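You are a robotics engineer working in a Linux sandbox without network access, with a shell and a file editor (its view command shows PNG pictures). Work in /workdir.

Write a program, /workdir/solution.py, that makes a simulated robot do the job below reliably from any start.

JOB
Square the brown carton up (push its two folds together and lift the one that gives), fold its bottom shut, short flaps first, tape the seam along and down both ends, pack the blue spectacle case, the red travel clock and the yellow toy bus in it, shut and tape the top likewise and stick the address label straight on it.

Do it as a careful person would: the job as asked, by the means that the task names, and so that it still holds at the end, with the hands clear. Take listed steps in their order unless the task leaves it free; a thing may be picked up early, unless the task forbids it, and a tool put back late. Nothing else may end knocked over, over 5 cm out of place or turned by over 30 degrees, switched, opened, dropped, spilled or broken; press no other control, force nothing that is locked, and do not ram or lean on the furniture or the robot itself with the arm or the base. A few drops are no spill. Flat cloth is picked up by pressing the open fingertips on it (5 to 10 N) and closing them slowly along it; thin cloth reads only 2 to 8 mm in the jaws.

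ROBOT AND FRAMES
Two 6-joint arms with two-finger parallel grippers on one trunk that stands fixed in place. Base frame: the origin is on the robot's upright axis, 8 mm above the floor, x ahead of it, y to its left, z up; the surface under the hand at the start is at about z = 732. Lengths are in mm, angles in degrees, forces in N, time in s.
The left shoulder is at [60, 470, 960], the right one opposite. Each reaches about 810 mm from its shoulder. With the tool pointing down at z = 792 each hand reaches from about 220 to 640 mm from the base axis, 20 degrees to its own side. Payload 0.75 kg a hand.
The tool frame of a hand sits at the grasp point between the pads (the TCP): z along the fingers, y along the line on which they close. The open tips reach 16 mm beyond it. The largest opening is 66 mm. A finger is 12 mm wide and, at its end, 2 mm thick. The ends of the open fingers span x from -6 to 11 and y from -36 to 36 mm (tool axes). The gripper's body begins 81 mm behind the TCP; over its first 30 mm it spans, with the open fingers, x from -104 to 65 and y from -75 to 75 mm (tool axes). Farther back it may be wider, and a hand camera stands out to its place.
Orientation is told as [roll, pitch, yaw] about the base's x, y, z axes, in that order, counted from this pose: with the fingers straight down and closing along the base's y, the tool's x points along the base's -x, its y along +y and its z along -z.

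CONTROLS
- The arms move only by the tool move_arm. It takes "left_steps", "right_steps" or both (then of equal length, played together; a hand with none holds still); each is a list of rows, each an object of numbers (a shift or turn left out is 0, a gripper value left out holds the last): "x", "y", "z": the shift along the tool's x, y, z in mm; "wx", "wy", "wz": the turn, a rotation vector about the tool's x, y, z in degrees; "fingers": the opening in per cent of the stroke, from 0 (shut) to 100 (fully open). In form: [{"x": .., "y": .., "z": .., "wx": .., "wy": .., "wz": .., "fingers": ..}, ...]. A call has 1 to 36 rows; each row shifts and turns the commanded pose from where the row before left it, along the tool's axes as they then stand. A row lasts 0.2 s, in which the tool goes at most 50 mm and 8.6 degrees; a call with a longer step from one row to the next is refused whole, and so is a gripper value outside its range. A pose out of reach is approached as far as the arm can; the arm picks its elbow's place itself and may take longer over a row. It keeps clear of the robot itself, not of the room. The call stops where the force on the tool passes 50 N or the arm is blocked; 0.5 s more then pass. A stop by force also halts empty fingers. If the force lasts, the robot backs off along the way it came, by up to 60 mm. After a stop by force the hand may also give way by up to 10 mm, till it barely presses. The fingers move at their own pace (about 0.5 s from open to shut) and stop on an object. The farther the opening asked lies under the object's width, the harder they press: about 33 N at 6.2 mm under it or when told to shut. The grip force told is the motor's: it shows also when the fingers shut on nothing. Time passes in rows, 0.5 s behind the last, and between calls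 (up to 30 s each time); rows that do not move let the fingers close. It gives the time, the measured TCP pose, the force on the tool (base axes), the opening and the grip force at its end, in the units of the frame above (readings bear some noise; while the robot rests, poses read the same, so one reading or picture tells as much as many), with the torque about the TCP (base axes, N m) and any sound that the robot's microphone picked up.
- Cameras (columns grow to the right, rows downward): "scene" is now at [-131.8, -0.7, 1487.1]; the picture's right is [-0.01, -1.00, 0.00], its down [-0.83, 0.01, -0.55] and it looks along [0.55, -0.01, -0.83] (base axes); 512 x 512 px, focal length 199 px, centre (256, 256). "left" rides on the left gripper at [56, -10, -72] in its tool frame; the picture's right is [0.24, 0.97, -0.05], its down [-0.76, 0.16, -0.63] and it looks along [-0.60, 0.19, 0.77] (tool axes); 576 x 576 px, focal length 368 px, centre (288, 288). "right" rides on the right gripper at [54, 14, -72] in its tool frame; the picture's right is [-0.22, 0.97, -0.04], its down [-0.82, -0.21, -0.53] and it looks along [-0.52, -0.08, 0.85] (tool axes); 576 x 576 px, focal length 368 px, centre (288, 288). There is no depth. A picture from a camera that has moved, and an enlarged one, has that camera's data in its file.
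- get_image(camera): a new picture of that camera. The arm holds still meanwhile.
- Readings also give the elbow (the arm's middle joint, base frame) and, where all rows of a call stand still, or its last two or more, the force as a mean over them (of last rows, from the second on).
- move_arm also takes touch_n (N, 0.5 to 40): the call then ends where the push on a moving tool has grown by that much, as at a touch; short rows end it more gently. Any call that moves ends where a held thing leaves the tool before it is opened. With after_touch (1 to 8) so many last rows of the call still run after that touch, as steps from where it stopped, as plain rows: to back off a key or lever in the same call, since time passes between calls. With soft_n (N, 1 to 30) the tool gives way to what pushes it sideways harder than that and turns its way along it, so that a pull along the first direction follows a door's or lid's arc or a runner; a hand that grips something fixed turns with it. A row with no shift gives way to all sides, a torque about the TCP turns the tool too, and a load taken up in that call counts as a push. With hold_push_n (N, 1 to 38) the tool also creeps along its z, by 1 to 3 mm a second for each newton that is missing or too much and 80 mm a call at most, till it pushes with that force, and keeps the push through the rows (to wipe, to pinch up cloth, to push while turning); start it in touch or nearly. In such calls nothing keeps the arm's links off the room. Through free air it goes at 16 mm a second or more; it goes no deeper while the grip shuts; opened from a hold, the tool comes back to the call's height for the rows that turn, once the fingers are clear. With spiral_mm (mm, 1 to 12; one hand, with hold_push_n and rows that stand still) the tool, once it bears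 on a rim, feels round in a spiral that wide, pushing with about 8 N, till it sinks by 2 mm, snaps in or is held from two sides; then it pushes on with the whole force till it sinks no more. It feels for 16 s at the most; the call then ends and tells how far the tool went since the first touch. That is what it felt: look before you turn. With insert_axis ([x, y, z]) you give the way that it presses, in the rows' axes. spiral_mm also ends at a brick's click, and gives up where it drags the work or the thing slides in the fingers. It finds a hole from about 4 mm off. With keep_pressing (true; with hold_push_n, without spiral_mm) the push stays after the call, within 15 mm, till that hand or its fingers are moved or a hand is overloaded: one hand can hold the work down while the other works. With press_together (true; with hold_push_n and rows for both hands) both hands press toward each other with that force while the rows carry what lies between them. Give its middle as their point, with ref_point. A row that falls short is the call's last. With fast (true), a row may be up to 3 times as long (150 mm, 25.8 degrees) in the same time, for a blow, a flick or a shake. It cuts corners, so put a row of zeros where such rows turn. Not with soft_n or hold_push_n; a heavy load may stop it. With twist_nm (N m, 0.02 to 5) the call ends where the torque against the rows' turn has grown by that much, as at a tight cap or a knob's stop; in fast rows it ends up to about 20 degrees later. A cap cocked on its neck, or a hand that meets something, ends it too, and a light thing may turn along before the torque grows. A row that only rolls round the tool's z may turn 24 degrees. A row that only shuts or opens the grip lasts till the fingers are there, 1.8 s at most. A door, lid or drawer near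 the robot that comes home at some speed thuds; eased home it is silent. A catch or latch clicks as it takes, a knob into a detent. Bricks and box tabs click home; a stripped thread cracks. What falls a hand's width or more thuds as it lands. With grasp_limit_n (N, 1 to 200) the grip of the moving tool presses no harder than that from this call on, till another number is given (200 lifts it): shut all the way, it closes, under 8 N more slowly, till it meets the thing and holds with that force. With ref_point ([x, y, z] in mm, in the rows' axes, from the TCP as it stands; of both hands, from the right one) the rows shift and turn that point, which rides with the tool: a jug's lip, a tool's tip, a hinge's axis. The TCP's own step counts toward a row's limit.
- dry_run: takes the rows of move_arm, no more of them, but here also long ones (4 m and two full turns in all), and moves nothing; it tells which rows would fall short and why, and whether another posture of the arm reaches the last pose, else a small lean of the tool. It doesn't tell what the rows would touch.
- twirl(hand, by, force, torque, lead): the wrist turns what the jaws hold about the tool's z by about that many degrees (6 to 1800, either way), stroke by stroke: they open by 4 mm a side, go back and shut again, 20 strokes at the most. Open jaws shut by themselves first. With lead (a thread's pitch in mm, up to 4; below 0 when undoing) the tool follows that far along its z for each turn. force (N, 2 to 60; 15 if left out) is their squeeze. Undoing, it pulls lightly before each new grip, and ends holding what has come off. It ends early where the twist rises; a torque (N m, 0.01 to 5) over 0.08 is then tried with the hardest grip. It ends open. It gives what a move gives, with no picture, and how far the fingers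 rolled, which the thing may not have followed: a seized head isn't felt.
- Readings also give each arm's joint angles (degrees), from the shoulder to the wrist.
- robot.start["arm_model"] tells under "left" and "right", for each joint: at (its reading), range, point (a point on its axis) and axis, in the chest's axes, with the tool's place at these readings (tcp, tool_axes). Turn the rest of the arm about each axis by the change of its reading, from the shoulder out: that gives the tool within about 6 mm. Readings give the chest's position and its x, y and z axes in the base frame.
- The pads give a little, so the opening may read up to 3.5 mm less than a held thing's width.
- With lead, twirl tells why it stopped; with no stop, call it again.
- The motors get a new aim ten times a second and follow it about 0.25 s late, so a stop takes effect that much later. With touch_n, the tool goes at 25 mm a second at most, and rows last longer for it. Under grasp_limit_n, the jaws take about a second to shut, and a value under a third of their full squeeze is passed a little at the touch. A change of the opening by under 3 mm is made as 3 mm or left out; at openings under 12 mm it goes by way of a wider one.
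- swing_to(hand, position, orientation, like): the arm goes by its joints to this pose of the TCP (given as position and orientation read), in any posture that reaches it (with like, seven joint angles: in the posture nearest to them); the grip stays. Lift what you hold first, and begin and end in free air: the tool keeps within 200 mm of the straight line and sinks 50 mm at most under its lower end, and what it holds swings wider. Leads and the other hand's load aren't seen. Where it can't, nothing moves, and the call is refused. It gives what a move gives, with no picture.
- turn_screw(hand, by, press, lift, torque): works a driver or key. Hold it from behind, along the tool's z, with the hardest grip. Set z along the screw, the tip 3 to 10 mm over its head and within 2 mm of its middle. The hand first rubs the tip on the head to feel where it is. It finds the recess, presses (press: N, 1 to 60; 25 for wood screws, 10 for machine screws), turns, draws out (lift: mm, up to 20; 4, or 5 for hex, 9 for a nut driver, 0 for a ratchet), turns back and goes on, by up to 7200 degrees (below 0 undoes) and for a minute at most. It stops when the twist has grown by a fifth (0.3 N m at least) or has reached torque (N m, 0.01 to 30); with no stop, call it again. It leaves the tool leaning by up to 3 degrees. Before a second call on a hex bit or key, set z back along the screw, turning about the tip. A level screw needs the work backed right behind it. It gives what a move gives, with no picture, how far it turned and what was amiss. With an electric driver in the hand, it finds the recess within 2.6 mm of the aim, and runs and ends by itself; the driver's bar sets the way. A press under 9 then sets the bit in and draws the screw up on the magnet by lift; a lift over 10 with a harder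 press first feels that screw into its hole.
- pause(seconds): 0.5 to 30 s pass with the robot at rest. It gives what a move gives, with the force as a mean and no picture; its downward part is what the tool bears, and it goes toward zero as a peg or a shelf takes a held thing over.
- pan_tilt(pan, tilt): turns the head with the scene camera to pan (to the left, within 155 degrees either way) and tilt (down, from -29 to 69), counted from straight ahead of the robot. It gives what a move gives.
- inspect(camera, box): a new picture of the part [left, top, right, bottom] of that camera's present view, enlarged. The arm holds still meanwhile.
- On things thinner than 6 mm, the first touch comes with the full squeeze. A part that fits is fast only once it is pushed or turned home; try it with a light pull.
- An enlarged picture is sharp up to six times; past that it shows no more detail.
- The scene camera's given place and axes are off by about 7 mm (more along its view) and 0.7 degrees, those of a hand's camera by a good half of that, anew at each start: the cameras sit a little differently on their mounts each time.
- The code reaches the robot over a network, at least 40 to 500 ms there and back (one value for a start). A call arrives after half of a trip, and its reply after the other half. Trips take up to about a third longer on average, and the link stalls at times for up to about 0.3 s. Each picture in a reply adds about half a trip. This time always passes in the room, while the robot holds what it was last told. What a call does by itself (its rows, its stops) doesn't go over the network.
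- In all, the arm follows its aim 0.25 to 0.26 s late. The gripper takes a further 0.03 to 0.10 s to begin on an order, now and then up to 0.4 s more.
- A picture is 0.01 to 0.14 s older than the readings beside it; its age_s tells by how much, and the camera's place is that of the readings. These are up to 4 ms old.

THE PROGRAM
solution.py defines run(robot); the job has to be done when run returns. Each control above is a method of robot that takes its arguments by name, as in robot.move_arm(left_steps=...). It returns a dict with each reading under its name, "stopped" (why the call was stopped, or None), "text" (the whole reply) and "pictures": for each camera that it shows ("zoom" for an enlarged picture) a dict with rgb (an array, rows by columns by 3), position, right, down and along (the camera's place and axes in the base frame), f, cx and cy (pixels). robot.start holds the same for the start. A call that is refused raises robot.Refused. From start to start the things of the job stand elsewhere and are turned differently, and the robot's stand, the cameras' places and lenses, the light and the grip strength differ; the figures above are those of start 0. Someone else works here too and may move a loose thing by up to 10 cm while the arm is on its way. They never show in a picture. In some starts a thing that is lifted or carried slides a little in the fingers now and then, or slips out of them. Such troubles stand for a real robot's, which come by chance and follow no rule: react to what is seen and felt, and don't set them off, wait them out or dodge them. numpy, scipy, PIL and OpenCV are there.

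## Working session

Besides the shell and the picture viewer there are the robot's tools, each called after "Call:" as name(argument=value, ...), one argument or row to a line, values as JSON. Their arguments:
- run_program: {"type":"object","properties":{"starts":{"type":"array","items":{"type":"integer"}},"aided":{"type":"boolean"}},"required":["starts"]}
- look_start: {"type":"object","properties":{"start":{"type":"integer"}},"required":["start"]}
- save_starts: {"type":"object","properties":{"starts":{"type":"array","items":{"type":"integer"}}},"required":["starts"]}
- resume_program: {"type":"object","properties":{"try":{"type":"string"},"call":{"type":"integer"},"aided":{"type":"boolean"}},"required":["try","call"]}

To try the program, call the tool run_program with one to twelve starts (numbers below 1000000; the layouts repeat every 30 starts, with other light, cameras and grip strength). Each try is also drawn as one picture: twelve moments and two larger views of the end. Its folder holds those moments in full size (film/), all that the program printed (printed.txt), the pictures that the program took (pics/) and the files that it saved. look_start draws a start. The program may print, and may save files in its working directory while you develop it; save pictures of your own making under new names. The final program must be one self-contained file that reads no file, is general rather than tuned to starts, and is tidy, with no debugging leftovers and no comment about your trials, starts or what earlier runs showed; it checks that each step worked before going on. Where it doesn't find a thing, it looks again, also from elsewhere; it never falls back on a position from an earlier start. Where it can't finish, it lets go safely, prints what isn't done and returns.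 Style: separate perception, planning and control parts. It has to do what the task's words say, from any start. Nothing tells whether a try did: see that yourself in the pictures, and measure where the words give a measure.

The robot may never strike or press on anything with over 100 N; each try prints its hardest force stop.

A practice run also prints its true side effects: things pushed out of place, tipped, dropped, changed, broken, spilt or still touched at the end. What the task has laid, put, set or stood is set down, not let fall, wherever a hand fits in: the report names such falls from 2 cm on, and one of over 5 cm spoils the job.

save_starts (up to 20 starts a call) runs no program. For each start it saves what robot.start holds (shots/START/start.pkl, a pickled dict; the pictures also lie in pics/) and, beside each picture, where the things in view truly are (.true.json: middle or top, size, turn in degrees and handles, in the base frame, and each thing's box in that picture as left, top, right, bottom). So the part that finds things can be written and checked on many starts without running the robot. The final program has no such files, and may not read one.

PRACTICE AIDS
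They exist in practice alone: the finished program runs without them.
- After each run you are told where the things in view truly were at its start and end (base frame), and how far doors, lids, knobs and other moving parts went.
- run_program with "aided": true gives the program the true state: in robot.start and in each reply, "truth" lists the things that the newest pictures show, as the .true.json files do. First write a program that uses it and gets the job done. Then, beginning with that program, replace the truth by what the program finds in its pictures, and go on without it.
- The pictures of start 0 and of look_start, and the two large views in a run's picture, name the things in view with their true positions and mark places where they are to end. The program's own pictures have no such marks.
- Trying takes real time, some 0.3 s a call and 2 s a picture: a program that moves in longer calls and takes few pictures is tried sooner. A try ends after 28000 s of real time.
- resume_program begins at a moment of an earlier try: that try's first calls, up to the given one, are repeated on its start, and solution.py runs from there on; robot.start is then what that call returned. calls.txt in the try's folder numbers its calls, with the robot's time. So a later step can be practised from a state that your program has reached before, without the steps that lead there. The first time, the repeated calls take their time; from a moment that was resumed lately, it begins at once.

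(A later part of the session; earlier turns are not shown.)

```bash
cd /workdir; bash dev/s.sh 136_start167 shut_bottom | cut -c1-6000 | head -80
```

```text
## 136_start167
== shut_bottom done #154 t=380
#155 t=380 view look<look_for [350,-161,871] -31 90
fits [np.float64(1.15),None,None,None]
found tape gun ([417,-482,780],42,np.float64(1.15))
#157 t=393 view is_gone<straddle [350,-161,871] -31 90
there 0.43 1339
#158 sinks_to R [404,-520,780] sf[1,-1,2] F[0,0,1] w54
#159 sinks_to R [403,-520,769] sf[2,-1,2] F[-1,0,1] w54
#160 grasp R [404,-520,768] sf[2,-1,2] F[-1,1,2] w22
#161 !! move_arm stopped in row 3 (right hand): the held thing left the tool; the commanded pose is now the measured one []
#161 take_gun R [408,-521,824] sf[0,0,0] F[0,0,-1] w0
#162 release R [408,-521,825] sf[0,0,-1] F[0,0,-2] w0
#163 release R [408,-521,825] sf[0,0,-1] F[0,0,-1] w66
PRINT Once more,since the right hand has missed or lost what it was to hold.
#166 t=409 view look<look_for [350,-161,871] -31 90
fits [np.float64(1.14),None,None,None]
found tape gun ([417,-482,780],41,np.float64(1.14))
#168 t=417 view is_gone<straddle [350,-161,871] -31 90
there 0.43 1338
#169 sinks_to R [404,-521,782] sf[1,0,-1] F[1,0,1] w54
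#170 sinks_to R [402,-520,770] sf[2,-1,1] F[-1,2,0] w54
#171 grasp R [403,-520,769] sf[2,-1,1] F[-1,1,1] w22
#172 take_gun R [405,-522,820] sf[0,1,1] F[1,0,-6] w22
#173 !! move_arm stopped in row 11 (right hand): the held thing left the tool; the commanded pose is now the measured one ['heard: thud']
#174 release R [465,-432,1009] sf[-2,0,-2] F[0,0,-1] w0
#175 release R [465,-431,1009] sf[-1,0,-2] F[1,1,-1] w66
PRINT Once more,since the right hand has missed or lost what it was to hold.
#178 t=434 view look<look_for [350,-161,871] -31 90
fits [np.float64(1.15),None,None,None]
found tape gun ([522,-458,780],114,np.float64(1.15))
#179 t=434 view look<look_for [350,-161,871] -31 90
fits [np.float64(1.2),np.float64(0.85),np.float64(0.87),None]
found tape gun ([522,-458,780],114,np.float64(1.2))
#180 t=434 view look<look_for [350,-161,871] -31 90
fits [np.float64(1.1),None,None,None]
found tape gun ([522,-458,780],114,np.float64(1.1))
#182 t=448 view is_gone<straddle [350,-161,871] -31 90
there 0.44 1169
#183 sinks_to R [554,-481,780] sf[1,0,2] F[-2,1,1] w54
#184 sinks_to R [555,-481,770] sf[0,0,1] F[-5,1,1] w54
#185 grasp R [555,-481,769] sf[0,1,2] F[-6,1,2] w22
#186 take_gun R [557,-481,823] sf[-1,0,-3] F[0,0,-5] w22
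#188 t=461 view look_at_gun<see_gun_seat [350,-161,871] -31 90
gun [2.6,0.6,7.6,-0.6,13.2,-3.3] 0.8
#191 t=470 view [350,-161,871] -31 90
  carton q=0.30 len=2406 [349,-161,873] yaw -31.4 corner 86.7 [46,90,51,91]
#193 hold_down L [350,-77,929] sf[2,-1,-3] F[-2,0,16] w65
#194 draw_tape R [548,-178,1038] sf[-1,-1,-1] F[4,2,-2] w22
#195 press_roller R [534,-167,1053] sf[7,-8,1] F[3,-2,-7] w22
sunk 11.8 [10,-6,-2]
#196 t=480 view look_at_gun<see_gun_seat [350,-157,871] -32 90
gun [5.4,1.4,6,0.8,13.5,0.8] 0.95
#197 !! move_arm  ['heard: rip']
#197 press_roller R [535,-170,1056] sf[4,-5,1] F[5,-3,-6] w23
sunk 7.3 [6,-4,-1]
#198 press_roller R [532,-168,1057] sf[5,-6,0] F[-1,-4,-6] w24
sunk 8.3 [13,-8,-3]
#199 !! move_arm  ['heard: rip']
#199 press_roller R [532,-169,1084] sf[2,-3,2] F[2,-4,-7] w25
sunk 3.3 [16,-10,-4]
#200 !! move_arm  ['heard: snap,rip']
#200 press_roller R [471,-136,1111] sf[-3,5,4] F[3,0,5] w22
sunk 0 [16,-10,-2]
#201 press_roller R [430,-110,1111] sf[-3,4,4] F[3,1,4] w22
sunk 0.3 [16,-10,-2]
#202 t=500 view look_at_gun<see_gun_seat [350,-157,871] -32 90
gun [7.2,0.8,8.4,0,11.2,-4.6] 0.91
#203 !! move_arm  ['heard: snap,rip,snap,rip,rip,rip']
#203 press_roller R [439,-112,1118] sf[-3,5,0] F[2,1,7] w22
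sunk -4 [0,0,-4]
#204 draw_tape L [351,-79,959] sf[0,0,-3] F[0,-1,0] w66
#206 hold_down L [392,-47,928] sf[7,-2,-1] F[2,0,18] w0
#207 !! move_arm  ['heard: rip,rip,rip']
#207 press_roller R [356,-60,1117] sf[-2,2,6] F[1,2,4] w22
sunk 1.8 [1,-1,-2]
#208 !! move_arm  ['heard: rip,rip,rip']
#208 press_roller R [271,-9,1102] sf[-1,3,7] F[1,-3,1] w22
sunk 3.6 [1,-1,2]
#209 !! move_arm  ['heard: rip,rip']
```

```bash
cd /workdir; bash dev/s.sh 136_start167 shut_bottom | grep -v "^fits\|^there\|sinks_to" | sed -n '62,210p' | cut -c1-200
```

```text
sunk 1.8 [1,-1,-2]
#208 !! move_arm  ['heard: rip,rip,rip']
#208 press_roller R [271,-9,1102] sf[-1,3,7] F[1,-3,1] w22
sunk 3.6 [1,-1,2]
#209 !! move_arm  ['heard: rip,rip']
#209 press_roller R [201,40,1021] sf[-11,4,-3] F[-4,3,-2] w25
sunk 10.7 [-9,5,-5]
#210 !! move_arm  ['heard: rip']
#210 press_roller R [205,37,1021] sf[-11,5,-2] F[-5,4,-3] w27
sunk 12.3 [-19,12,-14]
#211 press_roller R [203,36,998] sf[-6,3,-3] F[-7,3,-2] w27
sunk 6.5 [-24,14,-20]
#212 t=538 view look_at_gun<see_gun_seat [371,-163,871] -23 90
gun [5,0.8,3.6,1.8,-5,-13.7] 0.49
#213 !! move_arm  ['heard: rip']
#213 press_roller R [218,30,998] sf[-19,9,-3] F[-4,2,-2] w27
sunk 21.9 [-41,26,-37]
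PRINT Once more,since the roller has left its way.
#214 back_off R [203,38,995] sf[-5,1,0] F[0,0,-4] w24
#215 withdraw R [202,39,1071] sf[-3,0,-5] F[0,0,-5] w23
#216 back_off L [396,-49,928] sf[3,0,-2] F[-2,3,3] w0
#217 withdraw L [398,-51,969] sf[1,2,-3] F[0,-1,-1] w0
#219 t=557 view [386,-167,871] -17 90
  carton q=0.27 len=932 [379,-166,873] yaw -18.3 corner 86.7 [90,90,90,90]
#220 !! move_arm  ['heard: snap']
#221 t=567 view look_at_gun<see_gun_seat [386,-167,871] -17 90
gun [2.6,0,4,-2,7.5,5.1] 0.63
#223 t=576 view [386,-167,871] -17 90
  carton q=0.45 len=664 [385,-168,873] yaw -16.8 corner 86.7 [90,90,90,90]
#225 hold_down L [358,-84,929] sf[4,-1,-3] F[-1,-1,16] w66
#226 draw_tape R [584,-150,1045] sf[-9,11,-6] F[8,2,-3] w22
#227 press_roller R [566,-135,1054] sf[2,-2,1] F[0,-4,-6] w24
sunk 1.7 [2,-1,0]
#228 t=586 view look_at_gun<see_gun_seat [385,-172,871] -17 90
gun [-8,1,-8.4,-3,26,6] 0.56
#229 press_roller R [563,-134,1054] sf[4,-3,1] F[1,-4,-7] w25
sunk 5 [6,-2,-1]
#230 press_roller R [561,-132,1054] sf[4,-4,2] F[1,-4,-7] w26
sunk 6.1 [12,-4,-3]
#231 press_roller R [559,-130,1084] sf[5,-5,1] F[0,-4,-7] w27
sunk 5.4 [17,-6,-4]
#232 t=598 view look_at_gun<see_gun_seat [384,-171,871] -17 90
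gun [-14,0.4,0,-0.8,21,-1.5] 0.52
#233 press_roller R [560,-132,1084] sf[2,-3,1] F[1,-4,-7] w28
sunk 2.5 [20,-7,-5]
#234 !! move_arm  ['heard: rip,rip']
#234 press_roller R [490,-115,1118] sf[-2,4,-4] F[4,1,9] w21
sunk -7.5 [20,-7,-10]
#235 press_roller R [449,-102,1120] sf[-7,7,2] F[5,0,5] w21
sunk -1.8 [20,-7,-11]
#236 t=614 view look_at_gun<see_gun_seat [382,-171,871] -17 90
gun [-13,0,-6,-0.8,28.5,5] 0.66
#237 !! move_arm  ['heard: snap']
#237 press_roller R [443,-119,1084] sf[-2,2,18] F[5,2,-1] w21
sunk 14.2 [0,0,14]
#238 press_roller R [445,-122,1071] sf[-3,5,17] F[4,1,-2] w21
sunk 13.2 [0,0,27]
#239 press_roller R [445,-122,1057] sf[-3,6,18] F[4,1,-3] w21
sunk 14 [0,0,41]
#240 draw_tape L [359,-87,959] sf[3,2,-2] F[0,-1,-2] w66
#242 hold_down L [394,-44,928] sf[8,-2,-1] F[2,2,19] w0
#243 press_roller R [366,-95,1047] sf[0,4,16] F[3,1,-3] w21
sunk 12.1 [-9,3,52]
#244 t=644 view look_at_gun<see_gun_seat [391,-162,871] -13 90
gun [22,0.4,10,-1.5,-1.5,-6.5] 0.8
#246 !! move_arm  ['heard: rip']
#246 press_roller R [358,-61,1132] sf[-1,1,5] F[2,1,6] w21
sunk 0.2 [0,0,0]
#247 !! move_arm  ['heard: rip,rip,rip']
#247 press_roller R [258,-29,1114] sf[1,2,9] F[0,0,0] w21
sunk 7.1 [0,0,7]
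#248 !! move_arm  ['heard: rip,rip,rip,rip,rip']
#249 press_roller R [260,-30,1110] sf[-1,3,6] F[2,0,2] w21
sunk 3.2 [0,0,10]
#250 !! move_arm  ['heard: rip,rip,snap']
#250 press_roller R [183,-2,1026] sf[-14,5,-3] F[-4,1,-3] w24
sunk 17.4 [-21,7,-3]
#251 press_roller R [188,-4,1025] sf[-15,5,-3] F[-4,1,-1] w27
sunk 17.4 [-37,13,-18]
#252 press_roller R [193,-6,1027] sf[-15,6,-4] F[-3,1,-2] w27
sunk 17 [-51,18,-33]
PRINT Once more,since the roller has left its way.
#253 back_off R [180,-1,1023] sf[-2,0,-1] F[0,1,-4] w23
#254 withdraw R [179,0,1071] sf[0,-1,-4] F[0,-1,-6] w23
#255 back_off L [399,-45,928] sf[3,0,-1] F[-2,2,4] w0
#256 withdraw L [399,-47,968] sf[3,2,-2] F[0,0,-2] w0
#258 t=693 view [420,-162,871] -2 90
  carton q=0.29 len=890 [413,-164,873] yaw -2.3 corner 86.7 [90,90,90,90]
#261 set_down R [404,-521,782] sf[2,0,0] F[1,0,-3] w20
#262 set_down R [404,-520,777] sf[1,-1,-1] F[-1,0,0] w20
#263 set_down R [403,-520,773] sf[2,-1,-2] F[0,0,-1] w19
#264 set_down R [403,-519,768] sf[3,-2,-2] F[-1,1,-1] w19
#265 release R [403,-520,766] sf[3,-1,1] F[-1,-1,0] w19
#266 release R [402,-520,766] sf[3,-1,1] F[-1,0,1] w51
#267 leave_gun R [401,-519,839] sf[5,-2,2] F[-1,0,-1] w51
#269 t=723 view look<look_for  [420,-162,871] -2 90
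found tape gun ([444,-465,780],37,np.float64(1.17))
#271 t=732 view is_gone<straddle [420,-162,871] -2 90
#274 grasp R [423,-506,767] sf[2,0,0] F[2,-1,6] w22
#275 take_gun R [424,-505,818] sf[2,-1,-1] F[0,-1,-5] w22
#277 set_down R [400,-525,779] sf[2,1,-1] F[0,0,-1] w22
#278 set_down R [401,-525,774] sf[1,1,-1] F[0,-1,-1] w22
#279 set_down R [401,-525,770] sf[1,1,-2] F[0,0,1] w22
#280 set_down R [402,-525,768] sf[0,1,-5] F[-5,-1,11] w22
#281 release R [403,-525,768] sf[0,1,-5] F[-5,0,14] w22
#282 release R [403,-525,768] sf[-1,1,-5] F[1,-1,0] w54
#283 leave_gun R [398,-525,836] sf[5,1,1] F[0,0,-2] w54
PRINT Once more,since the tape gun was not at its place.
#285 t=755 view look<look_for  [420,-162,871] -2 90
found tape gun ([419,-481,780],39,np.float64(1.15))
#286 t=755 view look<look_for  [420,-162,871] -2 90
found tape gun ([419,-482,780],39,np.float64(1.14))
#288 t=786 view is_gone<straddle [420,-162,871] -2 90
#291 grasp R [400,-520,771] sf[3,2,0] F[-1,0,2] w22
#292 take_gun R [399,-518,821] sf[3,0,0] F[1,0,-6] w22
#295 t=811 view look_at_gun<see_gun_seat [420,-162,871] -2 90
gun [1,0.4,6.6,-1,15,2.8] 0.59
#296 t=811 view look_at_gun<see_gun_seat [420,-162,871] -2 90
gun [-0.4,0.8,7,-0.8,15,2.5] 0.58
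#300 t=819 view look_at_gun<see_gun_seat [420,-162,871] -2 90
gun [1,0,6,-1.2,15,-2] 0.56
#304 t=824 view look_at_gun<see_gun_seat [420,-162,871] -2 90
gun [1.4,0,-1,1.6,11.7,2.4] 0.56
#308 !! move_arm stopped in row 5 (right hand): the arm was blocked; the commanded pose is now the measured one []
#310 travel R [418,-510,823] sf[-16,-8,-3] F[0,0,-3] w22
#312 set_down R [403,-519,783] sf[-1,0,-1] F[-1,0,-1] w22
#313 set_down R [403,-518,778] sf[-1,0,-1] F[-1,0,0] w22
#314 set_down R [403,-519,774] sf[-1,0,-2] F[-1,1,-1] w22
#315 set_down R [403,-519,772] sf[-1,0,-5] F[-5,0,8] w22
#316 release R [403,-519,771] sf[-1,0,-5] F[-6,1,14] w22
#317 release R [403,-519,772] sf[-1,0,-5] F[0,0,0] w54
#318 leave_gun R [400,-520,840] sf[2,1,1] F[-1,0,-1] w54
PRINT Once more,since the tape gun has slid in the jaws.
#320 t=858 view look<look_for  [419,-158,871] -1 90
found tape gun ([410,-478,780],51,np.float64(1.16))
#322 t=866 view is_gone<straddle [419,-158,871] -1 90
#325 grasp R [402,-518,772] sf[-1,2,-1] F[-1,0,3] w22
#326 take_gun R [401,-518,821] sf[0,1,0] F[2,0,-5] w22
#329 t=890 view look_at_gun<see_gun_seat [421,-153,871] 1 90
gun [1.4,0,6,-0.8,14.2,2] 0.58
#330 t=890 view look_at_gun<see_gun_seat [421,-153,871] 1 90
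gun [1.4,0,6.4,-1.5,15,0] 0.56
#334 t=898 view look_at_gun<see_gun_seat [421,-153,871] 1 90
gun [-5,1,7,-0.8,14.2,4] 0.57
#338 t=903 view look_at_gun<see_gun_seat [421,-153,871] 1 90
gun [8.8,0.3,5.6,0,14.6,-3] 0.58
#342 !! move_arm stopped in row 5 (right hand): the arm was blocked; the commanded pose is now the measured one []
#344 travel R [416,-511,825] sf[-13,-8,-4] F[-2,0,-3] w22
#346 set_down R [404,-519,784] sf[-2,0,-2] F[0,1,-1] w22
```

```bash
cd /workdir; ls runs/136_start167/pics | sed -n '1,200p' | tr '\n' ' ' | cut -c1-3000; sed -n '/^class Track/,/^def closing_slacks/p' src/j_plan_flaps.py
```

```text
000_left.json 000_left.png 000_right.json 000_right.png 000_scene.json 000_scene.png 006_scene.json 006_scene.png 007_zoom.json 007_zoom.png 008_zoom.json 008_zoom.png 009_zoom.json 009_zoom.png 013_zoom.json 013_zoom.png 017_zoom.json 017_zoom.png 021_zoom.json 021_zoom.png 025_zoom.json 025_zoom.png 029_zoom.json 029_zoom.png 066_zoom.json 066_zoom.png 067_zoom.json 067_zoom.png 068_zoom.json 068_zoom.png 069_zoom.json 069_zoom.png 071_zoom.json 071_zoom.png 076_zoom.json 076_zoom.png 093_zoom.json 093_zoom.png 097_zoom.json 097_zoom.png 100_zoom.json 100_zoom.png 116_zoom.json 116_zoom.png 120_zoom.json 120_zoom.png 129_zoom.json 129_zoom.png 133_zoom.json 133_zoom.png 142_zoom.json 142_zoom.png 146_zoom.json 146_zoom.png 167_zoom.json 167_zoom.png 170_zoom.json 170_zoom.png 188_zoom.json 188_zoom.png 189_zoom.json 189_zoom.png 191_zoom.json 191_zoom.png 201_zoom.json 201_zoom.png 204_zoom.json 204_zoom.png 214_zoom.json 214_zoom.png 215_zoom.json 215_zoom.png 216_zoom.json 216_zoom.png 219_zoom.json 219_zoom.png 225_zoom.json 225_zoom.png 229_zoom.json 229_zoom.png 234_zoom.json 234_zoom.png 241_zoom.json 241_zoom.png 252_zoom.json 252_zoom.png 260_zoom.json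 260_zoom.png 262_zoom.json 262_zoom.png 264_zoom.json 264_zoom.png 269_zoom.json 269_zoom.png 274_zoom.json 274_zoom.png 278_zoom.json 278_zoom.png 287_zoom.json 287_zoom.png 302_zoom.json 302_zoom.png 314_zoom.json 314_zoom.png 316_zoom.json 316_zoom.png 331_zoom.json 331_zoom.png 332_zoom.json 332_zoom.png 335_zoom.json 335_zoom.png 342_zoom.json 342_zoom.png 343_zoom.json 343_zoom.png 346_scene.json 346_scene.png 347_zoom.json 347_zoom.png 350_scene.json 350_scene.png 351_zoom.json 351_zoom.png 354_scene.json 354_scene.png 367_zoom.json 367_zoom.png 369_zoom.json 369_zoom.png 377_zoom.json 377_zoom.png 378_zoom.json 378_zoom.png 381_scene.json 381_scene.png 382_zoom.json 382_zoom.png 385_scene.json 385_scene.png 386_zoom.json 386_zoom.png 389_scene.json 389_scene.png 402_zoom.json 402_zoom.png 404_zoom.json 404_zoom.png 412_zoom.json 412_zoom.png 413_zoom.json 413_zoom.png 416_scene.json 416_scene.png 417_zoom.json 417_zoom.png 420_scene.json 420_scene.png 421_zoom.json 421_zoom.png 424_scene.json 424_scene.png 437_zoom.json 437_zoom.png 439_zoom.json 439_zoom.png 447_zoom.json 447_zoom.png 448_zoom.json 448_zoom.png 451_scene.json 451_scene.png 452_zoom.json 452_zoom.png 455_scene.json 455_scene.png 456_zoom.json 456_zoom.png 459_scene.json 459_scene.png 471_zoom.json 471_zoom.png 473_zoom.json 473_zoom.png 481_zoom.json 481_zoom.png 482_zoom.json 482_zoom.png 485_scene.json 485_scene.png 486_zoom.json 486_zoom.png 489_scene.json 489_scene.png 490_zoom.json 490_zoom.png 493_scene.json 493_scene.png 505_zoom.json 505_zoom.png 
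class Track(namedtuple('Track', 'x z normal pitch off', defaults=[0.0])):
    """A point of the tape's way in the carton's rim frame, the tilt of the surface there and that of the gun.

    The roller presses on the point, or stands off it by so much."""

    FORCES = {90: 7.0, 0: 11.0, -90: 9.0}
    GIVE = 4.0      # of carton and jaws under these forces

    def gun(self, carton):
        axes = rot_y(self.pitch) @ np.column_stack([-UP, EX, -EY])
        roller = vec(self.x, 0, self.z) + (ROLLER_RADIUS + self.off) * rot_y(self.normal) @ UP
        return carton.rim @ Pose(roller - axes @ ROLLER, axes)

    def inward(self, carton):
        return -carton.rim.R @ rot_y(self.normal) @ UP

    def goal(self, carton, seat, effort=1.0):
        """The goal for the right hand, given the tool's pose in the gun's frame."""
        force = 0.0 if self.off else effort * self.FORCES[self.normal]
        return Goal(self.gun(carton) @ seat, None, force * self.inward(carton))

    def sunk(self, carton, gun):
        """How much deeper than it can be the roller seems to be, for a pose that the gun is thought to have."""
        return (gun.at(ROLLER) - self.gun(carton).at(ROLLER)) @ self.inward(carton) - self.GIVE

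    def felt(self, carton, gun):
        """That pose put right. At an end wall, the gun has most likely turned in the jaws."""
        if self.normal:
            lever = gun.R @ np.cross(UP, ROLLER - GUN_GRIP) @ self.inward(carton)
            turn = -0.7 * np.degrees(self.sunk(carton, gun) / lever)
            gun = gun @ upright(*GUN_GRIP, turn) @ upright(*-GUN_GRIP, 0)
        return gun.shifted(-self.sunk(carton, gun) * self.inward(carton))


BESIDE_RIGHT_END = Track(END, -10, 90, 6, 45)
ONTO_RIGHT_END = [Track(END, -56, 90, 6, off) for off in (30, 8)]
# The tape's way, in stretches that are each long enough for the tape to be heard coming off the roll.
UP_AND_OVER = [[Track(END, -56, 90, 6), Track(END, -39, 90, 6)],
               [Track(END, -39, 90, 6), Track(END, -10, 90, 6)],
               [Track(END, 24, 90, 6), Track(END - 13, BOARD, 0, 3, 7), Track(END - 13, BOARD, 0, 3), Track(60, BOARD, 0, 1)],
               [Track(60, BOARD, 0, 1), Track(15, BOARD, 0, 0)]]
ON_AND_DOWN = [[Track(15, BOARD, 0, 0), Track(-35, BOARD, 0, -14)],
               [Track(-35, BOARD, 0, -14), Track(-85, BOARD, 0, -30)],
               [Track(-END - 20, BOARD, 0, -44), Track(-END, -14, -90, -52), Track(-END, -33, -90, -52)],
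               [Track(-END, -33, -90, -52), Track(-END, -58, -90, -52)]]
CUTS = [Track(-END, -58, -90, pitch) for pitch in (-34, -26)]      # tilted back, the gun sets its blade on the tape
BACK_OVER = [Track(-END, -54, -90, -36, 16), Track(-END, 15, -90, -34, 20), Track(-END - 15, BOARD, 0, -26, 35),
             Track(0, BOARD, 0, 0, 30), Track(END + 45, BOARD, 0, 6, 20)]


def taping_slack(carton, boxes, seat):
    ends = [stretch[-1] for stretch in UP_AND_OVER + ON_AND_DOWN]
    tracks = [ONTO_RIGHT_END[0], UP_AND_OVER[0][0], *ends, CUTS[-1], *BACK_OVER[:3]]
    return Room('right', boxes, 26, gun_load(seat)).slack([track.goal(carton, seat) for track in tracks])


def plan_gun_halt(scene, seat):
    """A pose in the open between the carton and the gun's place, with the hand upright and the roller low."""
    room = Room('right', scene.boxes(but=[GUN]) + [scene.carton.box, scene.top()], 26, gun_load(seat))
    axes = rot_z(-90) @ rot_y(GUN_LEANS[0])
    return room.choose((scene.carton.base @ Pose(vec(END + x, y, 60) - axes @ ROLLER, axes) @ seat
                        for x, y in around((110, 150, 190), (-110, -70, -30))), 25)


def plan_end_view(carton, boxes):
    """A pose from which the right hand's camera sees the end wall that the head's camera cannot."""
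    return Room('right', boxes).choose(tip_pose(carton.rim.at((END + off, 0, 25)), tool_axes(carton.base.yaw + 180, lean))
                                       for off, lean in around((70, 45), (25, 35)))


def site_slacks(scene, carton, boxes):
    """What has to hold for the carton to be set down at a new place, and taken up again.

    At need, one corner may jut out a little."""
    if carton.base is not scene.carton.base:
        points = carton.outline()
        yield scene.edge_distance(points[points[:, 2] < carton.base.p[2] + 10]).min() / 50 + 0.7
        yield Blocks(boxes).gaps(points).min() / 18 - 0.2
        yield scene.overhang.distance(points).min() / 25 - 0.3
    yield (1 if carton.lying else 2) * plan_squeeze(pivots(carton, carton._replace(lying=False))[:1], boxes).slack


def taping_slacks(scene, carton, boxes):
    """What has to hold for the carton to be taped where it stands, and taken away after that."""
    yield from site_slacks(scene, carton, boxes)
    yield taping_slack(carton, boxes, gun_grasp())
    if scene.gun_droops or carton.base is not scene.carton.base:
        yield 2 * taping_slack(carton, boxes, gun_grasp(DROOPED))
    yield plan_seam_hold(carton, boxes).slack
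    yield plan_side_hold(carton, boxes).slack


def closing_slacks(scene, carton, boxes):
```

```bash
cd /workdir; ls runs/136_start167 | grep -E "^p[0-9]" | tr '\n' ' ' | cut -c1-800; python3 dev/mont.py 3 480 runs/136_start167/pics/{219,241,252,264,342,347}_zoom.png
```

```text
p006_survey.pkl p006_survey.png p007_genexpr.pkl p007_genexpr.png p008_genexpr.pkl p008_genexpr.png p011_raw.pkl p011_raw.png p014_raw.pkl p014_raw.png p017_raw.pkl p017_raw.png p020_raw.pkl p020_raw.png p023_raw.pkl p023_raw.png p052_survey.pkl p052_survey.png p053_genexpr.pkl p053_genexpr.png p054_genexpr.pkl p054_genexpr.png p055.fit p055_look_at_carton.pkl p055_look_at_carton.png p056.fit p056_look_at_carton.pkl p056_look_at_carton.png p059.fit p059_look_at_carton.pkl p059_look_at_carton.png p072.fit p072_look_at_carton.pkl p072_look_at_carton.png p075.fit p075_look_at_carton.pkl p075_look_at_carton.png p077.fit p077_look_at_carton.pkl p077_look_at_carton.png p091.fit p091_look_at_carton.pkl p091_look_at_carton.png p094.fit p094_look_at_carton.pkl p094_look_at_carton.png p102.fit p102_
```

View /workdir/tmp/m.png

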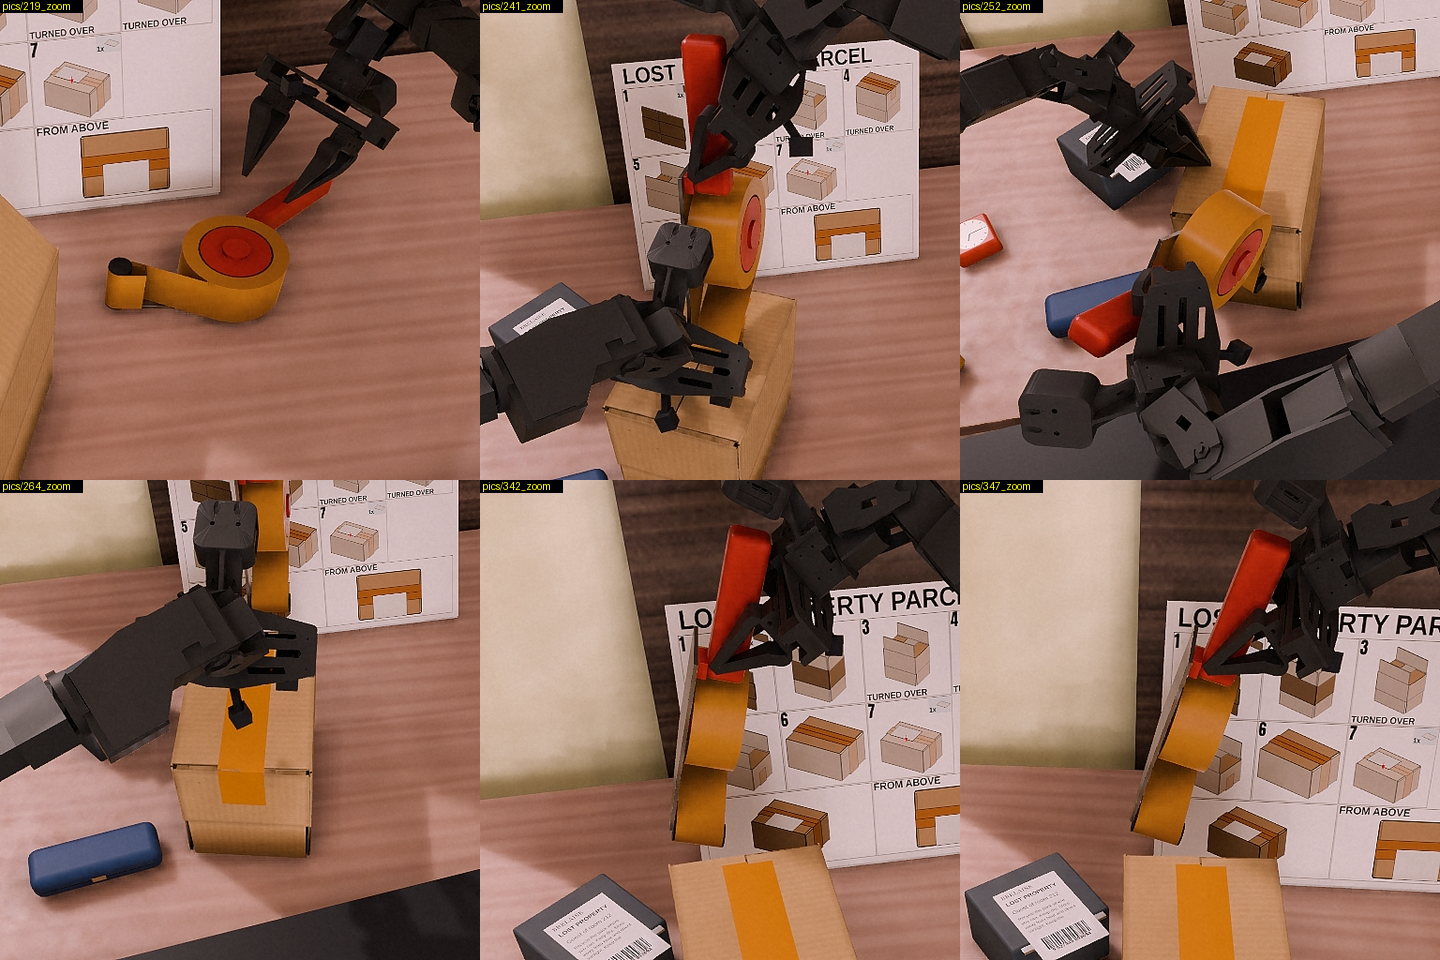

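```bash
cd /workdir; sed -n '/^def plan_seam_hold/,/^class Track/p' src/j_plan_flaps.py; grep -n "def settle" -A32 src/q_job.py; grep -n "def has_room" -A8 src/q_job.py; cat dev/s.sh; grep -n "view" runs/136_start167/printed.txt | head -3
```

```text
def plan_seam_hold(carton, boxes):
    """The left hand presses both long flaps down, with a finger on either side of the seam."""
    spot, push = carton.rim.at((-45, 0, BOARD)), carton.base.R @ (1, 0, -15)
    return Room('left', boxes).choose(pressing(spot, tool_axes(carton.base.yaw, lean), WIDEST, push, 85)
                                      for lean in (34, 40, 28))


def plan_side_hold(carton, boxes):
    """The left hand steadies the carton from beside the seam, clear of the gun."""
    spot, push = carton.rim.at((-20, 50, BOARD)), carton.base.R @ (-2, -1.5, -18)
    return Room('left', boxes, 0).choose(pressing(spot, tool_axes(carton.base.yaw - turn, lean, -90), 0, push, 30)
                                         for turn, lean in around((60, 75), (42, 50)))


GUN_WEIGHT, CARTON_WEIGHT, ITEM_WEIGHT = 4.7, 1.0, 0.8
GUN_LEANS = (38, 35)    # of the fingers on the handle, for the wrist to follow the whole seam
DROOPED = 58            # the lean at which the handle meets the hand, if the grip is too weak for the gun's weight


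def gun_grasp(lean=GUN_LEANS[0]):
    """The tool in the gun's frame."""
    return Pose(GUN_GRIP, tool_axes(0, lean, 180))


def gun_load(grasp):
    boxes = Thing(GUN, upright(0, 0, 0, 0), np.ones(3), 0).boxes()
    return Load.held_by(grasp, boxes, GUN_WEIGHT, ROLLER)


class Track(namedtuple('Track', 'x z normal pitch off', defaults=[0.0])):
98:    def settle(self, needs):
99-        """The carton, carried elsewhere if some needs are met there but not where it stands.
100-
101-        While both its ends are open, it would fold up between the hands."""
102-        with contextlib.suppress(Cramped):
103-            for _ in range(3):
104-                carton = self.scene.carton
105-                if not carton.lying and self.has_room(needs):
106-                    break
107-                if max(carton.under, *carton.flaps) < 30:
108-                    self.carry_by_flap()
109-                else:
110-                    options = [carton._replace(base=base, lying=False) for base in sites(self.scene.table)]
111-                    self.bring_to_site([carton] * (not carton.lying) + options, needs)
112-        return self.scene.carton
113-
114-    def push_through(self, ways):
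115-        """Lead both hands through their goals; at a jam they go back.
116-
117-        One that trails pushes harder, and one that holds the carton down follows where it gives."""
118-        efforts, given = dict.fromkeys(SIDES, 1.0), dict.fromkeys(SIDES, 0.0)
119-        for index in range(1, len(ways['left'])):
120-            for side, arm in self.arms.items():
121-                holds = max(arm.push[2], ways[side][index].push[2]) <= -HOLD
122-                given[side] = holds * np.clip(given[side] + arm.shortfall[2], 0, 16)
123-            goals = {side: way[index]._replace(pose=way[index].pose.shifted(-given[side] * UP))
124-                     for side, way in ways.items()}
125-            for _ in range(4):
126-                moved = self.rig.move(step=9, **{side: goal._replace(push=efforts[side] * goal.push)
127-                                                 for side, goal in goals.items()})
128-                trails = {side: max(np.dot([unit(goal.push), -UP], self.arms[side].shortfall))
129-                          for side, goal in goals.items() if goal.push.any() and goal.push[2] > -HOLD}
130-                slow = [side for side, trail in trails.items() if trail > 9 and efforts[side] < 2.1
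95:    def has_room(self, needs, but=()):
96-        return least(functools.partial(needs, self.scene, boxes=self.scene.boxes(but)))(self.scene.carton) > 0
97-
98-    def settle(self, needs):
99-        """The carton, carried elsewhere if some needs are met there but not where it stands.
100-
101-        While both its ends are open, it would fold up between the hands."""
102-        with contextlib.suppress(Cramped):
103-            for _ in range(3):
#!/bin/bash
# short log without the truth's angles
bash /workdir/dev/l.sh "$@" | sed 's/ [a-z]*f=[-0-9]*//g; s/ [a-z]w=[0-9]*//g; s/<<lambda>//; s/colours_in<//' | grep -v '^  File'
```

```bash
cd /workdir; cat > tmp/tp.py <<'E'
import re,glob,subprocess,sys
for run in sorted(glob.glob('runs/13[26]_start*')):
    txt=subprocess.run(['bash','dev/s.sh',run.split('/')[1]],capture_output=True,text=True).stdout.split('\n')
    out=[];state=None;last=None
    for i,l in enumerate(txt):
        m=re.search(r'view .*?\[(-?\d+),(-?\d+),(-?\d+)\] (-?\d+) ',l)
        if m:
            last=tuple(map(int,m.groups()))
            if state and state['done'] and 'see_gun_seat' not in l:
                out.append(f"{state['p'][:2]} {state['p'][3]}->{last[3]} d={last[0]-state['p'][0]},{last[1]-state['p'][1]} sunk {' '.join(state['s'])}"); state=None
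        if 'hold_down' in l:
            if not state: state=dict(p=last,s=[],done=False)
            else: state['s'].append('|')
        if l.startswith('sunk') and state: state['s'].append(str(round(float(l.split()[1])))); state['done']=True
        if 'see_gun_seat' in l and state and state['done']: state['s'].append('v')
    print(run[5:]); [print('   ',o) for o in out]
E
python3 tmp/tp.py
```

```text
132_start100
    (338, -156) -40->-38 d=3,-4 sunk 2 2 1 0 | 0 -1 10 9 2 v -1
    (442, -35) -44->-43 d=0,1 sunk 3 2 1 0 | 0 0 9 8 0
132_start101
132_start102
    (368, -153) -33->-31 d=6,1 sunk 9 11 1 -1 0 | -3 -3 17 10 2 v 1
    (429, -28) -39->-37 d=2,-1 sunk 6 8 3 2 0 | -3 -3 17 11 2
132_start103
    (337, -163) -38->-35 d=4,-6 sunk 0 0 -3 0 | 0 0 6 7 0
    (425, -22) -46->-45 d=-3,-1 sunk -2 0 1 0 | 1 1 3 1
132_start105
    (294, -143) -40->-40 d=-1,-1 sunk -3 0 3 0 | -1 0 7 7 1
    (293, -144) -40->-40 d=3,-5 sunk -6 0 1 0 | 0 1 9 7 1
    (378, -58) -48->-48 d=1,-2 sunk 0 1 0 0 | 0 1 6 5 0
132_start106
    (355, -169) -39->-35 d=10,-3 sunk 4 6 1 -2 0 | -2 -2 13 11 1 v 3
    (426, -32) -42->-41 d=2,0 sunk 3 2 0 0 | 0 0 9 7 1
132_start108
    (312, -167) -46->-46 d=-2,-2 sunk 8 5 0 4 2 0 | -5 -2 19 v 7 1 0
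    (412, -85) -51->-51 d=0,1 sunk 5 5 0 4 0 | -4 -2 17 v 8 1 0
132_start90
    (346, -158) -42->-41 d=1,-4 sunk 1 0 2 0 | -1 0 8 7 0 v -3
    (442, -41) -45->-44 d=0,-1 sunk 2 1 2 0 | 0 0 6 6 0
132_start92
    (365, -149) -35->-36 d=0,0 sunk 8 10 2 0 0 | -4 -3 18 11 2
    (449, -35) -43->-43 d=0,-1 sunk 6 9 4 2 2 -1 | -4 -3 18 9 1
132_start95
    (353, -199) -40->-40 d=1,-1 sunk -2 0 -5 0 | -3 -4 16 8 1
    (433, -54) -43->-43 d=1,-1 sunk -4 1 5 2 0 v 3 | 0 2 8 1 0
132_start98
    (368, -172) -38->-30 d=17,-6 sunk 4 8 1 1 0 | -3 -2 16 11 3 v 2
    (457, -13) -37->-36 d=-2,-2 sunk 5 6 0 -1 0 | -2 -1 14 7 0
132_start99
    (304, -180) -44->-43 d=2,-2 sunk 2 2 1 0 | -2 -2 12 9 1 v 2
    (407, -84) -52->-51 d=0,-1 sunk 2 1 4 1 0 | -3 -2 11 8 1
136_start151
136_start153
    (328, -147) -42->-41 d=2,-2 sunk -1 0 1 -1 | -1 -1 10 9 0 v -1
    (395, -17) -47->-46 d=1,0 sunk 3 2 -1 -1 | 0 0 6 5 0
136_start154
    (343, -158) -37->-33 d=10,-2 sunk 9 v 6 5 0 -2 0 | -5 -2 16 10 3 v 3
    (430, -41) -43->-42 d=1,-2 sunk 5 8 0 -2 0 | -3 -2 17 6 1
136_start156
    (402, -178) -37->-35 d=2,-3 sunk 0 1 -1 0 | 0 0 6 6 1
    (487, -13) -44->-44 d=1,-2 sunk 3 2 -7 -1 | 0 0 5 5 0
136_start157
    (370, -183) -42->-42 d=-1,-2 sunk 3 4 -3 0 | -1 0 9 8 0 v -1
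    (444, -44) -46->-46 d=0,0 sunk -1 0 4 0 | 0 0 8 6 0
136_start164
136_start167
    (350, -161) -31->-17 d=36,-6 sunk 12 v 7 8 3 0 0 v -4 | 2 4 11 12 6 v 22
    (386, -167) -17->-2 d=34,5 sunk 2 v 5 6 5 v 2 -8 -2 v 14 13 14 | 12 v 0 7 3 17 17 17
136_start169
136_start172
    (334, -137) -37->-37 d=-1,-4 sunk 3 4 5 -1 0 | -4 -4 17 12 2
    (457, -50) -50->-50 d=0,-1 sunk 6 10 4 4 -1 0 | -5 -4 18 10 1
136_start173
    (316, -152) -38->-38 d=2,-2 sunk 6 8 2 -5 0 | -1 -1 14 8 0 v 2
    (436, -34) -44->-44 d=0,-1 sunk 3 3 3 0 | -2 -1 13 10 1
136_start174
    (384, -185) -34->-34 d=0,-2 sunk 2 1 -3 0 | -1 -2 10 8 1 v 1
    (465, -33) -44->-43 d=0,0 sunk 0 0 -1 0 | 0 0 5 5 1
136_start176
    (377, -195) -27->-23 d=12,-2 sunk 3 v 6 1 0 -2 0 | -3 -3 15 12 3
    (406, -61) -39->-39 d=1,-1 sunk 7 10 3 3 0 | -5 -4 18 11 4
```

```bash
cd /workdir; grep -n "HEAD\|EYE" src/*.py | head; sed -n 1,75p src/g_scene.py; cat dev/sub.py; grep -n "^def pressing" -A10 src/*.py
```

```text
src/b_robot.py:17:EYE = vec(-130, 0, 1490)                            # about where the head's camera is
src/i_plan_steps.py:280:    yield blocks.hide(EYE, points).mean() < 0.2
src/n_hands.py:19:    HEAD = (-15, 53)
src/n_hands.py:93:                self.rig.turn_head(self.HEAD[0] + pan, self.HEAD[1])
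src/n_hands.py:95:            self.rig.turn_head(*self.HEAD)
src/n_hands.py:291:        self.rig.turn_head(*self.HEAD)
# ======================================================================================
# Perception: the whole scene
# ======================================================================================

ITEMS = (CASE, BUS, CLOCK)
# The parts of the tape's way: their x and their z in the carton's rim frame.
SEAM, LEFT_END, RIGHT_END = (steps(96, 6), [BOARD]), ([-END], range(-50, -8)), ([END], range(-46, -10))


def tape_contrast(picture, carton, xs, zs):
    """How much warmer the colour is than on the board to either side, at each point of a part of the tape's way."""
    pixels = picture.project(carton.rim.at(grid(xs, zs, (-42, -12, 0, 12, 42))[:, (0, 2, 1)]))
    across = sample(Colours(picture, carton.middle).warmth, pixels).reshape(-1, 5)
    return across[:, 1:4].max(1) - across[:, ::4].max(1)


def shows_tape(picture, carton, part):
    contrast = tape_contrast(picture, carton, *part)
    log('tape', f0(100 * np.percentile(contrast, (0, 50, 100))))
    return np.median(contrast) > 0.15 and contrast.min() > 0.07


class Scene:
    """Where everything was last seen. `view(point, reach)` takes a picture."""

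    def __init__(self, calibration, view):
        self.calibration, self.view = calibration, view
        self.things, self.carton = {}, None
        self.taken, self.gun_droops = set(), False

    @property
    def table(self):
        return self.calibration.table

    @property
    def feeder(self):
        return Box(self.things[LABEL].pose, vec(-36, -60, 0), vec(86, 60, FEEDER_HEIGHT))

    @property
    def overhang(self):
        """The label's free end, and the room that it may droop into."""
        return Box(self.things[LABEL].pose, vec(-58, -38, 48), vec(0, 38, FEEDER_HEIGHT))

    def solids(self, kind):
        """Of the table, only its front edge."""
        if kind is TABLE:
            return [self.things[TABLE].pose.at(grid(TABLE.low[:1], steps(TABLE.high[1], 50), (0, -40)))]
        return self.things[kind].solids() + ([self.feeder.corners()] if kind is LABEL else [])

    def edge_distance(self, points):
        """How far inside the table's edges each point lies."""
        return (TABLE.high - np.abs(self.things[TABLE].pose.local(points)))[..., :2].min(-1)

    def places(self, middle, reach, step):
        places = area(vec(*middle[:2], self.table), reach, reach, step)
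        return places[self.edge_distance(places) > 10]

    def fixtures(self):
        """Boxes round all that has to stay where it is, but for the gun."""
        leaflet = self.things[LEAFLET].pose
        board = Box(leaflet @ Pose(np.zeros(3), rot_y(30)), vec(-3, -213, -80), vec(150, 213, 304))
        return [board, self.feeder, self.overhang, ROBOT_PLATE, *ARM_BASES]

    def boxes(self, but=()):
        loose = self.lying(kind for kind in (GUN, *ITEMS) if kind not in but)
        return self.fixtures() + [box for thing in loose for box in thing.boxes()]

    def imagined(self, carton=None, without=None):
        """The scene with the carton elsewhere, or without an item."""
        scene = copy.copy(self)
        scene.carton, scene.taken = carton or self.carton, self.taken | {without}
        return scene

    def lying(self, kinds):
        """Those of some things that are known to lie on the table."""
def sub(f,a,b,n=1):
    import glob
    f=glob.glob('/workdir/src/'+f+'*')[0]; s=open(f).read(); assert s.count(a)>=1 and (n==0 or s.count(a)==n),(f,s.count(a),a); open(f,'w').write(s.replace(a,b))
def between(f,a,b,new):
    import glob
    f=glob.glob('/workdir/src/'+f+'*')[0]; s=open(f).read(); i=s.index(a); j=s.index(b,i+1) if b else len(s); open(f,'w').write(s[:i]+new+s[j:])
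src/j_plan_flaps.py:162:def pressing(spot, axes, width, push, height=60):
src/j_plan_flaps.py-163-    return [Goal(tip_pose(spot + height * UP, axes), width), Goal(tip_pose(spot, axes), width, push)]
src/j_plan_flaps.py-164-
src/j_plan_flaps.py-165-
src/j_plan_flaps.py-166-def plan_seam_hold(carton, boxes):
src/j_plan_flaps.py-167-    """The left hand presses both long flaps down, with a finger on either side of the seam."""
src/j_plan_flaps.py-168-    spot, push = carton.rim.at((-45, 0, BOARD)), carton.base.R @ (1, 0, -15)
src/j_plan_flaps.py-169-    return Room('left', boxes).choose(pressing(spot, tool_axes(carton.base.yaw, lean), WIDEST, push, 85)
src/j_plan_flaps.py-170-                                      for lean in (34, 40, 28))
src/j_plan_flaps.py-171-
src/j_plan_flaps.py-172-
```

```bash
cd /workdir; grep -n "def heading\|def bearing\|arctan2" src/*.py | head; cat > tmp/e.py <<'E'
import sys; sys.path.insert(0,'/workdir/dev')
from sub import *
sub('j_','''carton.base.R @ (-2, -1.5, -18)''','''carton.base.R @ (-3, -2, -28)''')
sub('j_','''    """The left hand steadies the carton from beside the seam, clear of the gun."""''','''    """The left hand steadies the carton from beside the seam, clear of the gun; firmly, or the roller would turn it."""''')
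sub('j_','''    """What has to hold for the carton to be taped where it stands, and taken away after that."""
    yield from site_slacks(scene, carton, boxes)
''','''    """What has to hold for the carton to be taped where it stands, with the gun's face in view, and taken away."""
    yield 6 * unit(carton.base.local(EYE) - END * EX)[1] * -1.5 - 0.2
    yield from site_slacks(scene, carton, boxes)
''')
E
sed -n 1,60p src/h_plan.py
```

```text
src/a_geom.py:45:def heading(v):
src/a_geom.py:46:    return float(np.degrees(np.arctan2(v[1], v[0])))
src/d_match.py:106:        direction = np.round(np.arctan2(along[:, 1], along[:, 0]) * 8 / np.pi) % 8
# ======================================================================================
# Planning: room for an arm
# ======================================================================================

def around(*ranges):
    """All combinations of some values, each range given with its best value first; the best come first."""
    ranks = grid(*[np.arange(len(values)) for values in ranges])
    order = np.argsort(((ranks / np.maximum(ranks.max(0), 2)) ** 2).sum(1), kind='stable')
    return [tuple(values[k] for values, k in zip(ranges, rank)) for rank in ranks[order]]


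def either_way(reach, step):
    return sorted(steps(reach, step), key=abs)


class Choice(namedtuple('Choice', 'option slack')):
    """An option with its slack: 1 or more is ample, at 0 or less it will not do and the choice is false."""

    def __bool__(self):
        return bool(self.slack > 0)

    @property
    def needed(self):
        """The option, where the job cannot go on without one."""
        if not self:
            raise Cramped('there is no room for the hands')
        return self.option


def best_of(options, slack):
    """The first option with ample slack. The more fair ones have been seen, the less will do."""
    best, fair = Choice(None, 0.0), 0
    for option in options:
        choice = Choice(option, slack(option))
        best = max(best, choice, key=lambda each: each.slack)
        if best.slack * (1 + fair / 4) >= 1:
            break
        fair += bool(choice)
    return best


def least(slacks):
    """Make one slack of those that a generator yields, ending at the first that will not do."""
    def slack(option):
        lowest = 1.0
        for value in slacks(option):
            lowest = min(lowest, float(value))
            if lowest <= 0:
                break
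        return lowest
    return slack


class Room:
    """What one arm, with its hand and its load, has to keep clear of."""

    def __init__(self, side, boxes, width=WIDEST, load=NO_LOAD):
        self.arm, self.blocks = Kinematics(side), Blocks(boxes)
        self.hand = np.vstack([hand_points(round(width))] + [edge_points(box.corners(), 35) for box in load.boxes])
```

```bash
cd /workdir; sed -i 's|    yield 6 \* unit(carton.base.local(EYE) - END \* EX)\[1\] \* -1.5 - 0.2|    yield (heading(BESIDE_RIGHT_END.gun(carton).at(ROLLER) - EYE) - carton.base.yaw) / 8 - 0.25|' tmp/e.py; python3 tmp/e.py; grep -n "BESIDE_RIGHT_END.gun" src/j_*; python3 build.py tape_bottom: 136_start167 shut_bottom; cat build.py | head -60
```

```text
279:    yield (heading(BESIDE_RIGHT_END.gun(carton).at(ROLLER) - EYE) - carton.base.yaw) / 8 - 0.25
/workdir/runs/136_start167 ['#154']
"""build.py final | build.py step,step,... [RUN CHECKPOINT] [extra.py]"""
import sys,glob,zlib,base64,re
a=sys.argv[1:]; extra=''.join(open(x).read() for x in a if x.endswith('.py')); a=[x for x in a if not x.endswith('.py')]
s=''.join(open(f).read() for f in sorted(glob.glob('/workdir/src/[a-y]_*.py')))
if a[0]!='final':
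    st=[]
    for g,cp in zip(a[1::2],a[2::2]):
        for d in sorted(glob.glob(f'/workdir/runs/{g}')):
            st.append(base64.b64encode(zlib.compress(open(f'{d}/cp_{cp}.pkl','rb').read())).decode())
            print(d,re.findall(f'== {cp} done (#\\d+)',open(d+'/log.txt').read()))
    s+=open('/workdir/src/z_dev.py').read()+extra+f'\nSTATE={st!r}\n'
    if ':' in a[0]:
        lo,hi=a[0].split(':'); s+=f'_N=[n for n,_ in Job.STEPS]\nDEV_STEPS=_N[_N.index({lo!r}) if {lo!r} else 0:_N.index({hi!r})+1 if {hi!r} else None]\n'
    else: s+=f'DEV_STEPS={a[0].split(",")!r}\n'
if a[0]=='final': s=re.sub(r'(?m)^ +log\(.*\n','',s)
open('/workdir/solution.py','w').write(s.rstrip()+'\n'); compile(s,'solution.py','exec')
```

```bash
cd /workdir; python3 build.py tape_bottom,turn_over 136_start167 shut_bottom
```

```text
/workdir/runs/136_start167 ['#154']
```

Call:
resume_program(
  try="136_start167",
  call=154,
  aided=true,
)

```text
start 167: the program ran to its end; ended at 707 s after 117 calls; force stops 0; side effects: none; picture: runs/139_start167/film.png
truly, at the start (base frame, mm): brown carton middle [393.0, -90.0, 751.0], turned -99.0 degrees; blue spectacle case middle [341.0, 110.0, 768.0], turned -87.0 degrees; brown carton inside top [349.0, -83.0, 823.0], turned -99.0 degrees; red travel clock middle [490.0, 281.0, 763.0], turned -161.0 degrees; yellow toy bus middle [320.0, 335.0, 768.0], turned -118.0 degrees; address label middle [551.0, 56.0, 824.0], turned -58.0 degrees; brown carton front bottom flap middle [307.0, -77.0, 751.0], turned to 0.0 degrees (shut 90.0, open 0.0); brown carton left bottom flap middle [316.0, -43.0, 757.0], turned to 0.0 degrees (shut 90.0, open 0.0); brown carton left wall middle [398.0, -55.0, 757.0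], turned to 2.0 degrees (shut 90.0, open 0.0); brown carton back bottom flap middle [287.0, -215.0, 760.0], turned to 0.0 degrees (shut 90.0, open 0.0); brown carton back wall middle [372.0, -228.0, 760.0], turned to 178.0 degrees (shut 90.0, open 0.0); brown carton left top flap middle [479.0, -67.0, 757.0], turned to 0.0 degrees (shut 90.0, open 0.0); brown carton front top flap middle [478.0, -103.0, 751.0], turned to 0.0 degrees (shut 90.0, open 0.0); brown carton back top flap middle [457.0, -241.0, 760.0], turned to 0.0 degrees (shut 90.0, open 0.0); label feeder middle [573.0, 69.0, 787.0], turned -58.0 degrees; red tape gun middle [420.0, -486.0, 778.0], turned 45.0 degrees
truly, at the end (base frame, mm): brown carton middle [428.0, -60.0, 802.0], turned -42.0 degrees; blue spectacle case middle [341.0, 112.0, 768.0], turned -87.0 degrees; brown carton inside top [380.0, -113.0, 757.0], turned -42.0 degrees; red travel clock middle [490.0, 281.0, 763.0], turned -161.0 degrees; yellow toy bus middle [320.0, 335.0, 768.0], turned -118.0 degrees; address label middle [551.0, 56.0, 824.0], turned -58.0 degrees; red tape gun middle [429.0, -482.0, 778.0], turned 43.0 degrees; brown carton back top flap middle [331.0, -167.0, 888.0], turned to 0.0 degrees (shut 90.0, open 0.0)
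truly, parts that move: brown carton front bottom flap turns from 90 (shut) to 0 (open) degrees: 0 at the start, -0.4 to 90.4 on the way, 90.1 at the end; brown carton left bottom flap turns from 90 (shut) to 0 (open) degrees: 0 at the start, 0 to 160 on the way, 89.9 at the end; brown carton left wall turns from 90 (shut) to 0 (open) degrees: 2 at the start, 2 to 135 on the way, 89.9 at the end; brown carton back bottom flap turns from 90 (shut) to 0 (open) degrees: 0 at the start, -15.4 to 90.4 on the way, 90.3 at the end; brown carton back wall turns from 90 (shut) to 0 (open) degrees: 178 at the start, 45 to 178 on the way, 90.1 at the end; brown carton left top flap turns from 90 (shut) to 0 (open) degrees: 0 at the start, 0 to 0.3 on the way, 0.3 at the end; brown carton front top flap turns from 90 (shut) to 0 (open) degrees: 0 at the start, -0.6 to 3.7 on the way, 1.4 at the end; brown carton back top flap turns from 90 (shut) to 0 (open) degrees: 0 at the start, -1.6 to 1.3 on the way, 0 at the end
Once more, since the right hand has missed or lost what it was to hold.
Once more, since the right hand has missed or lost what it was to hold.
```

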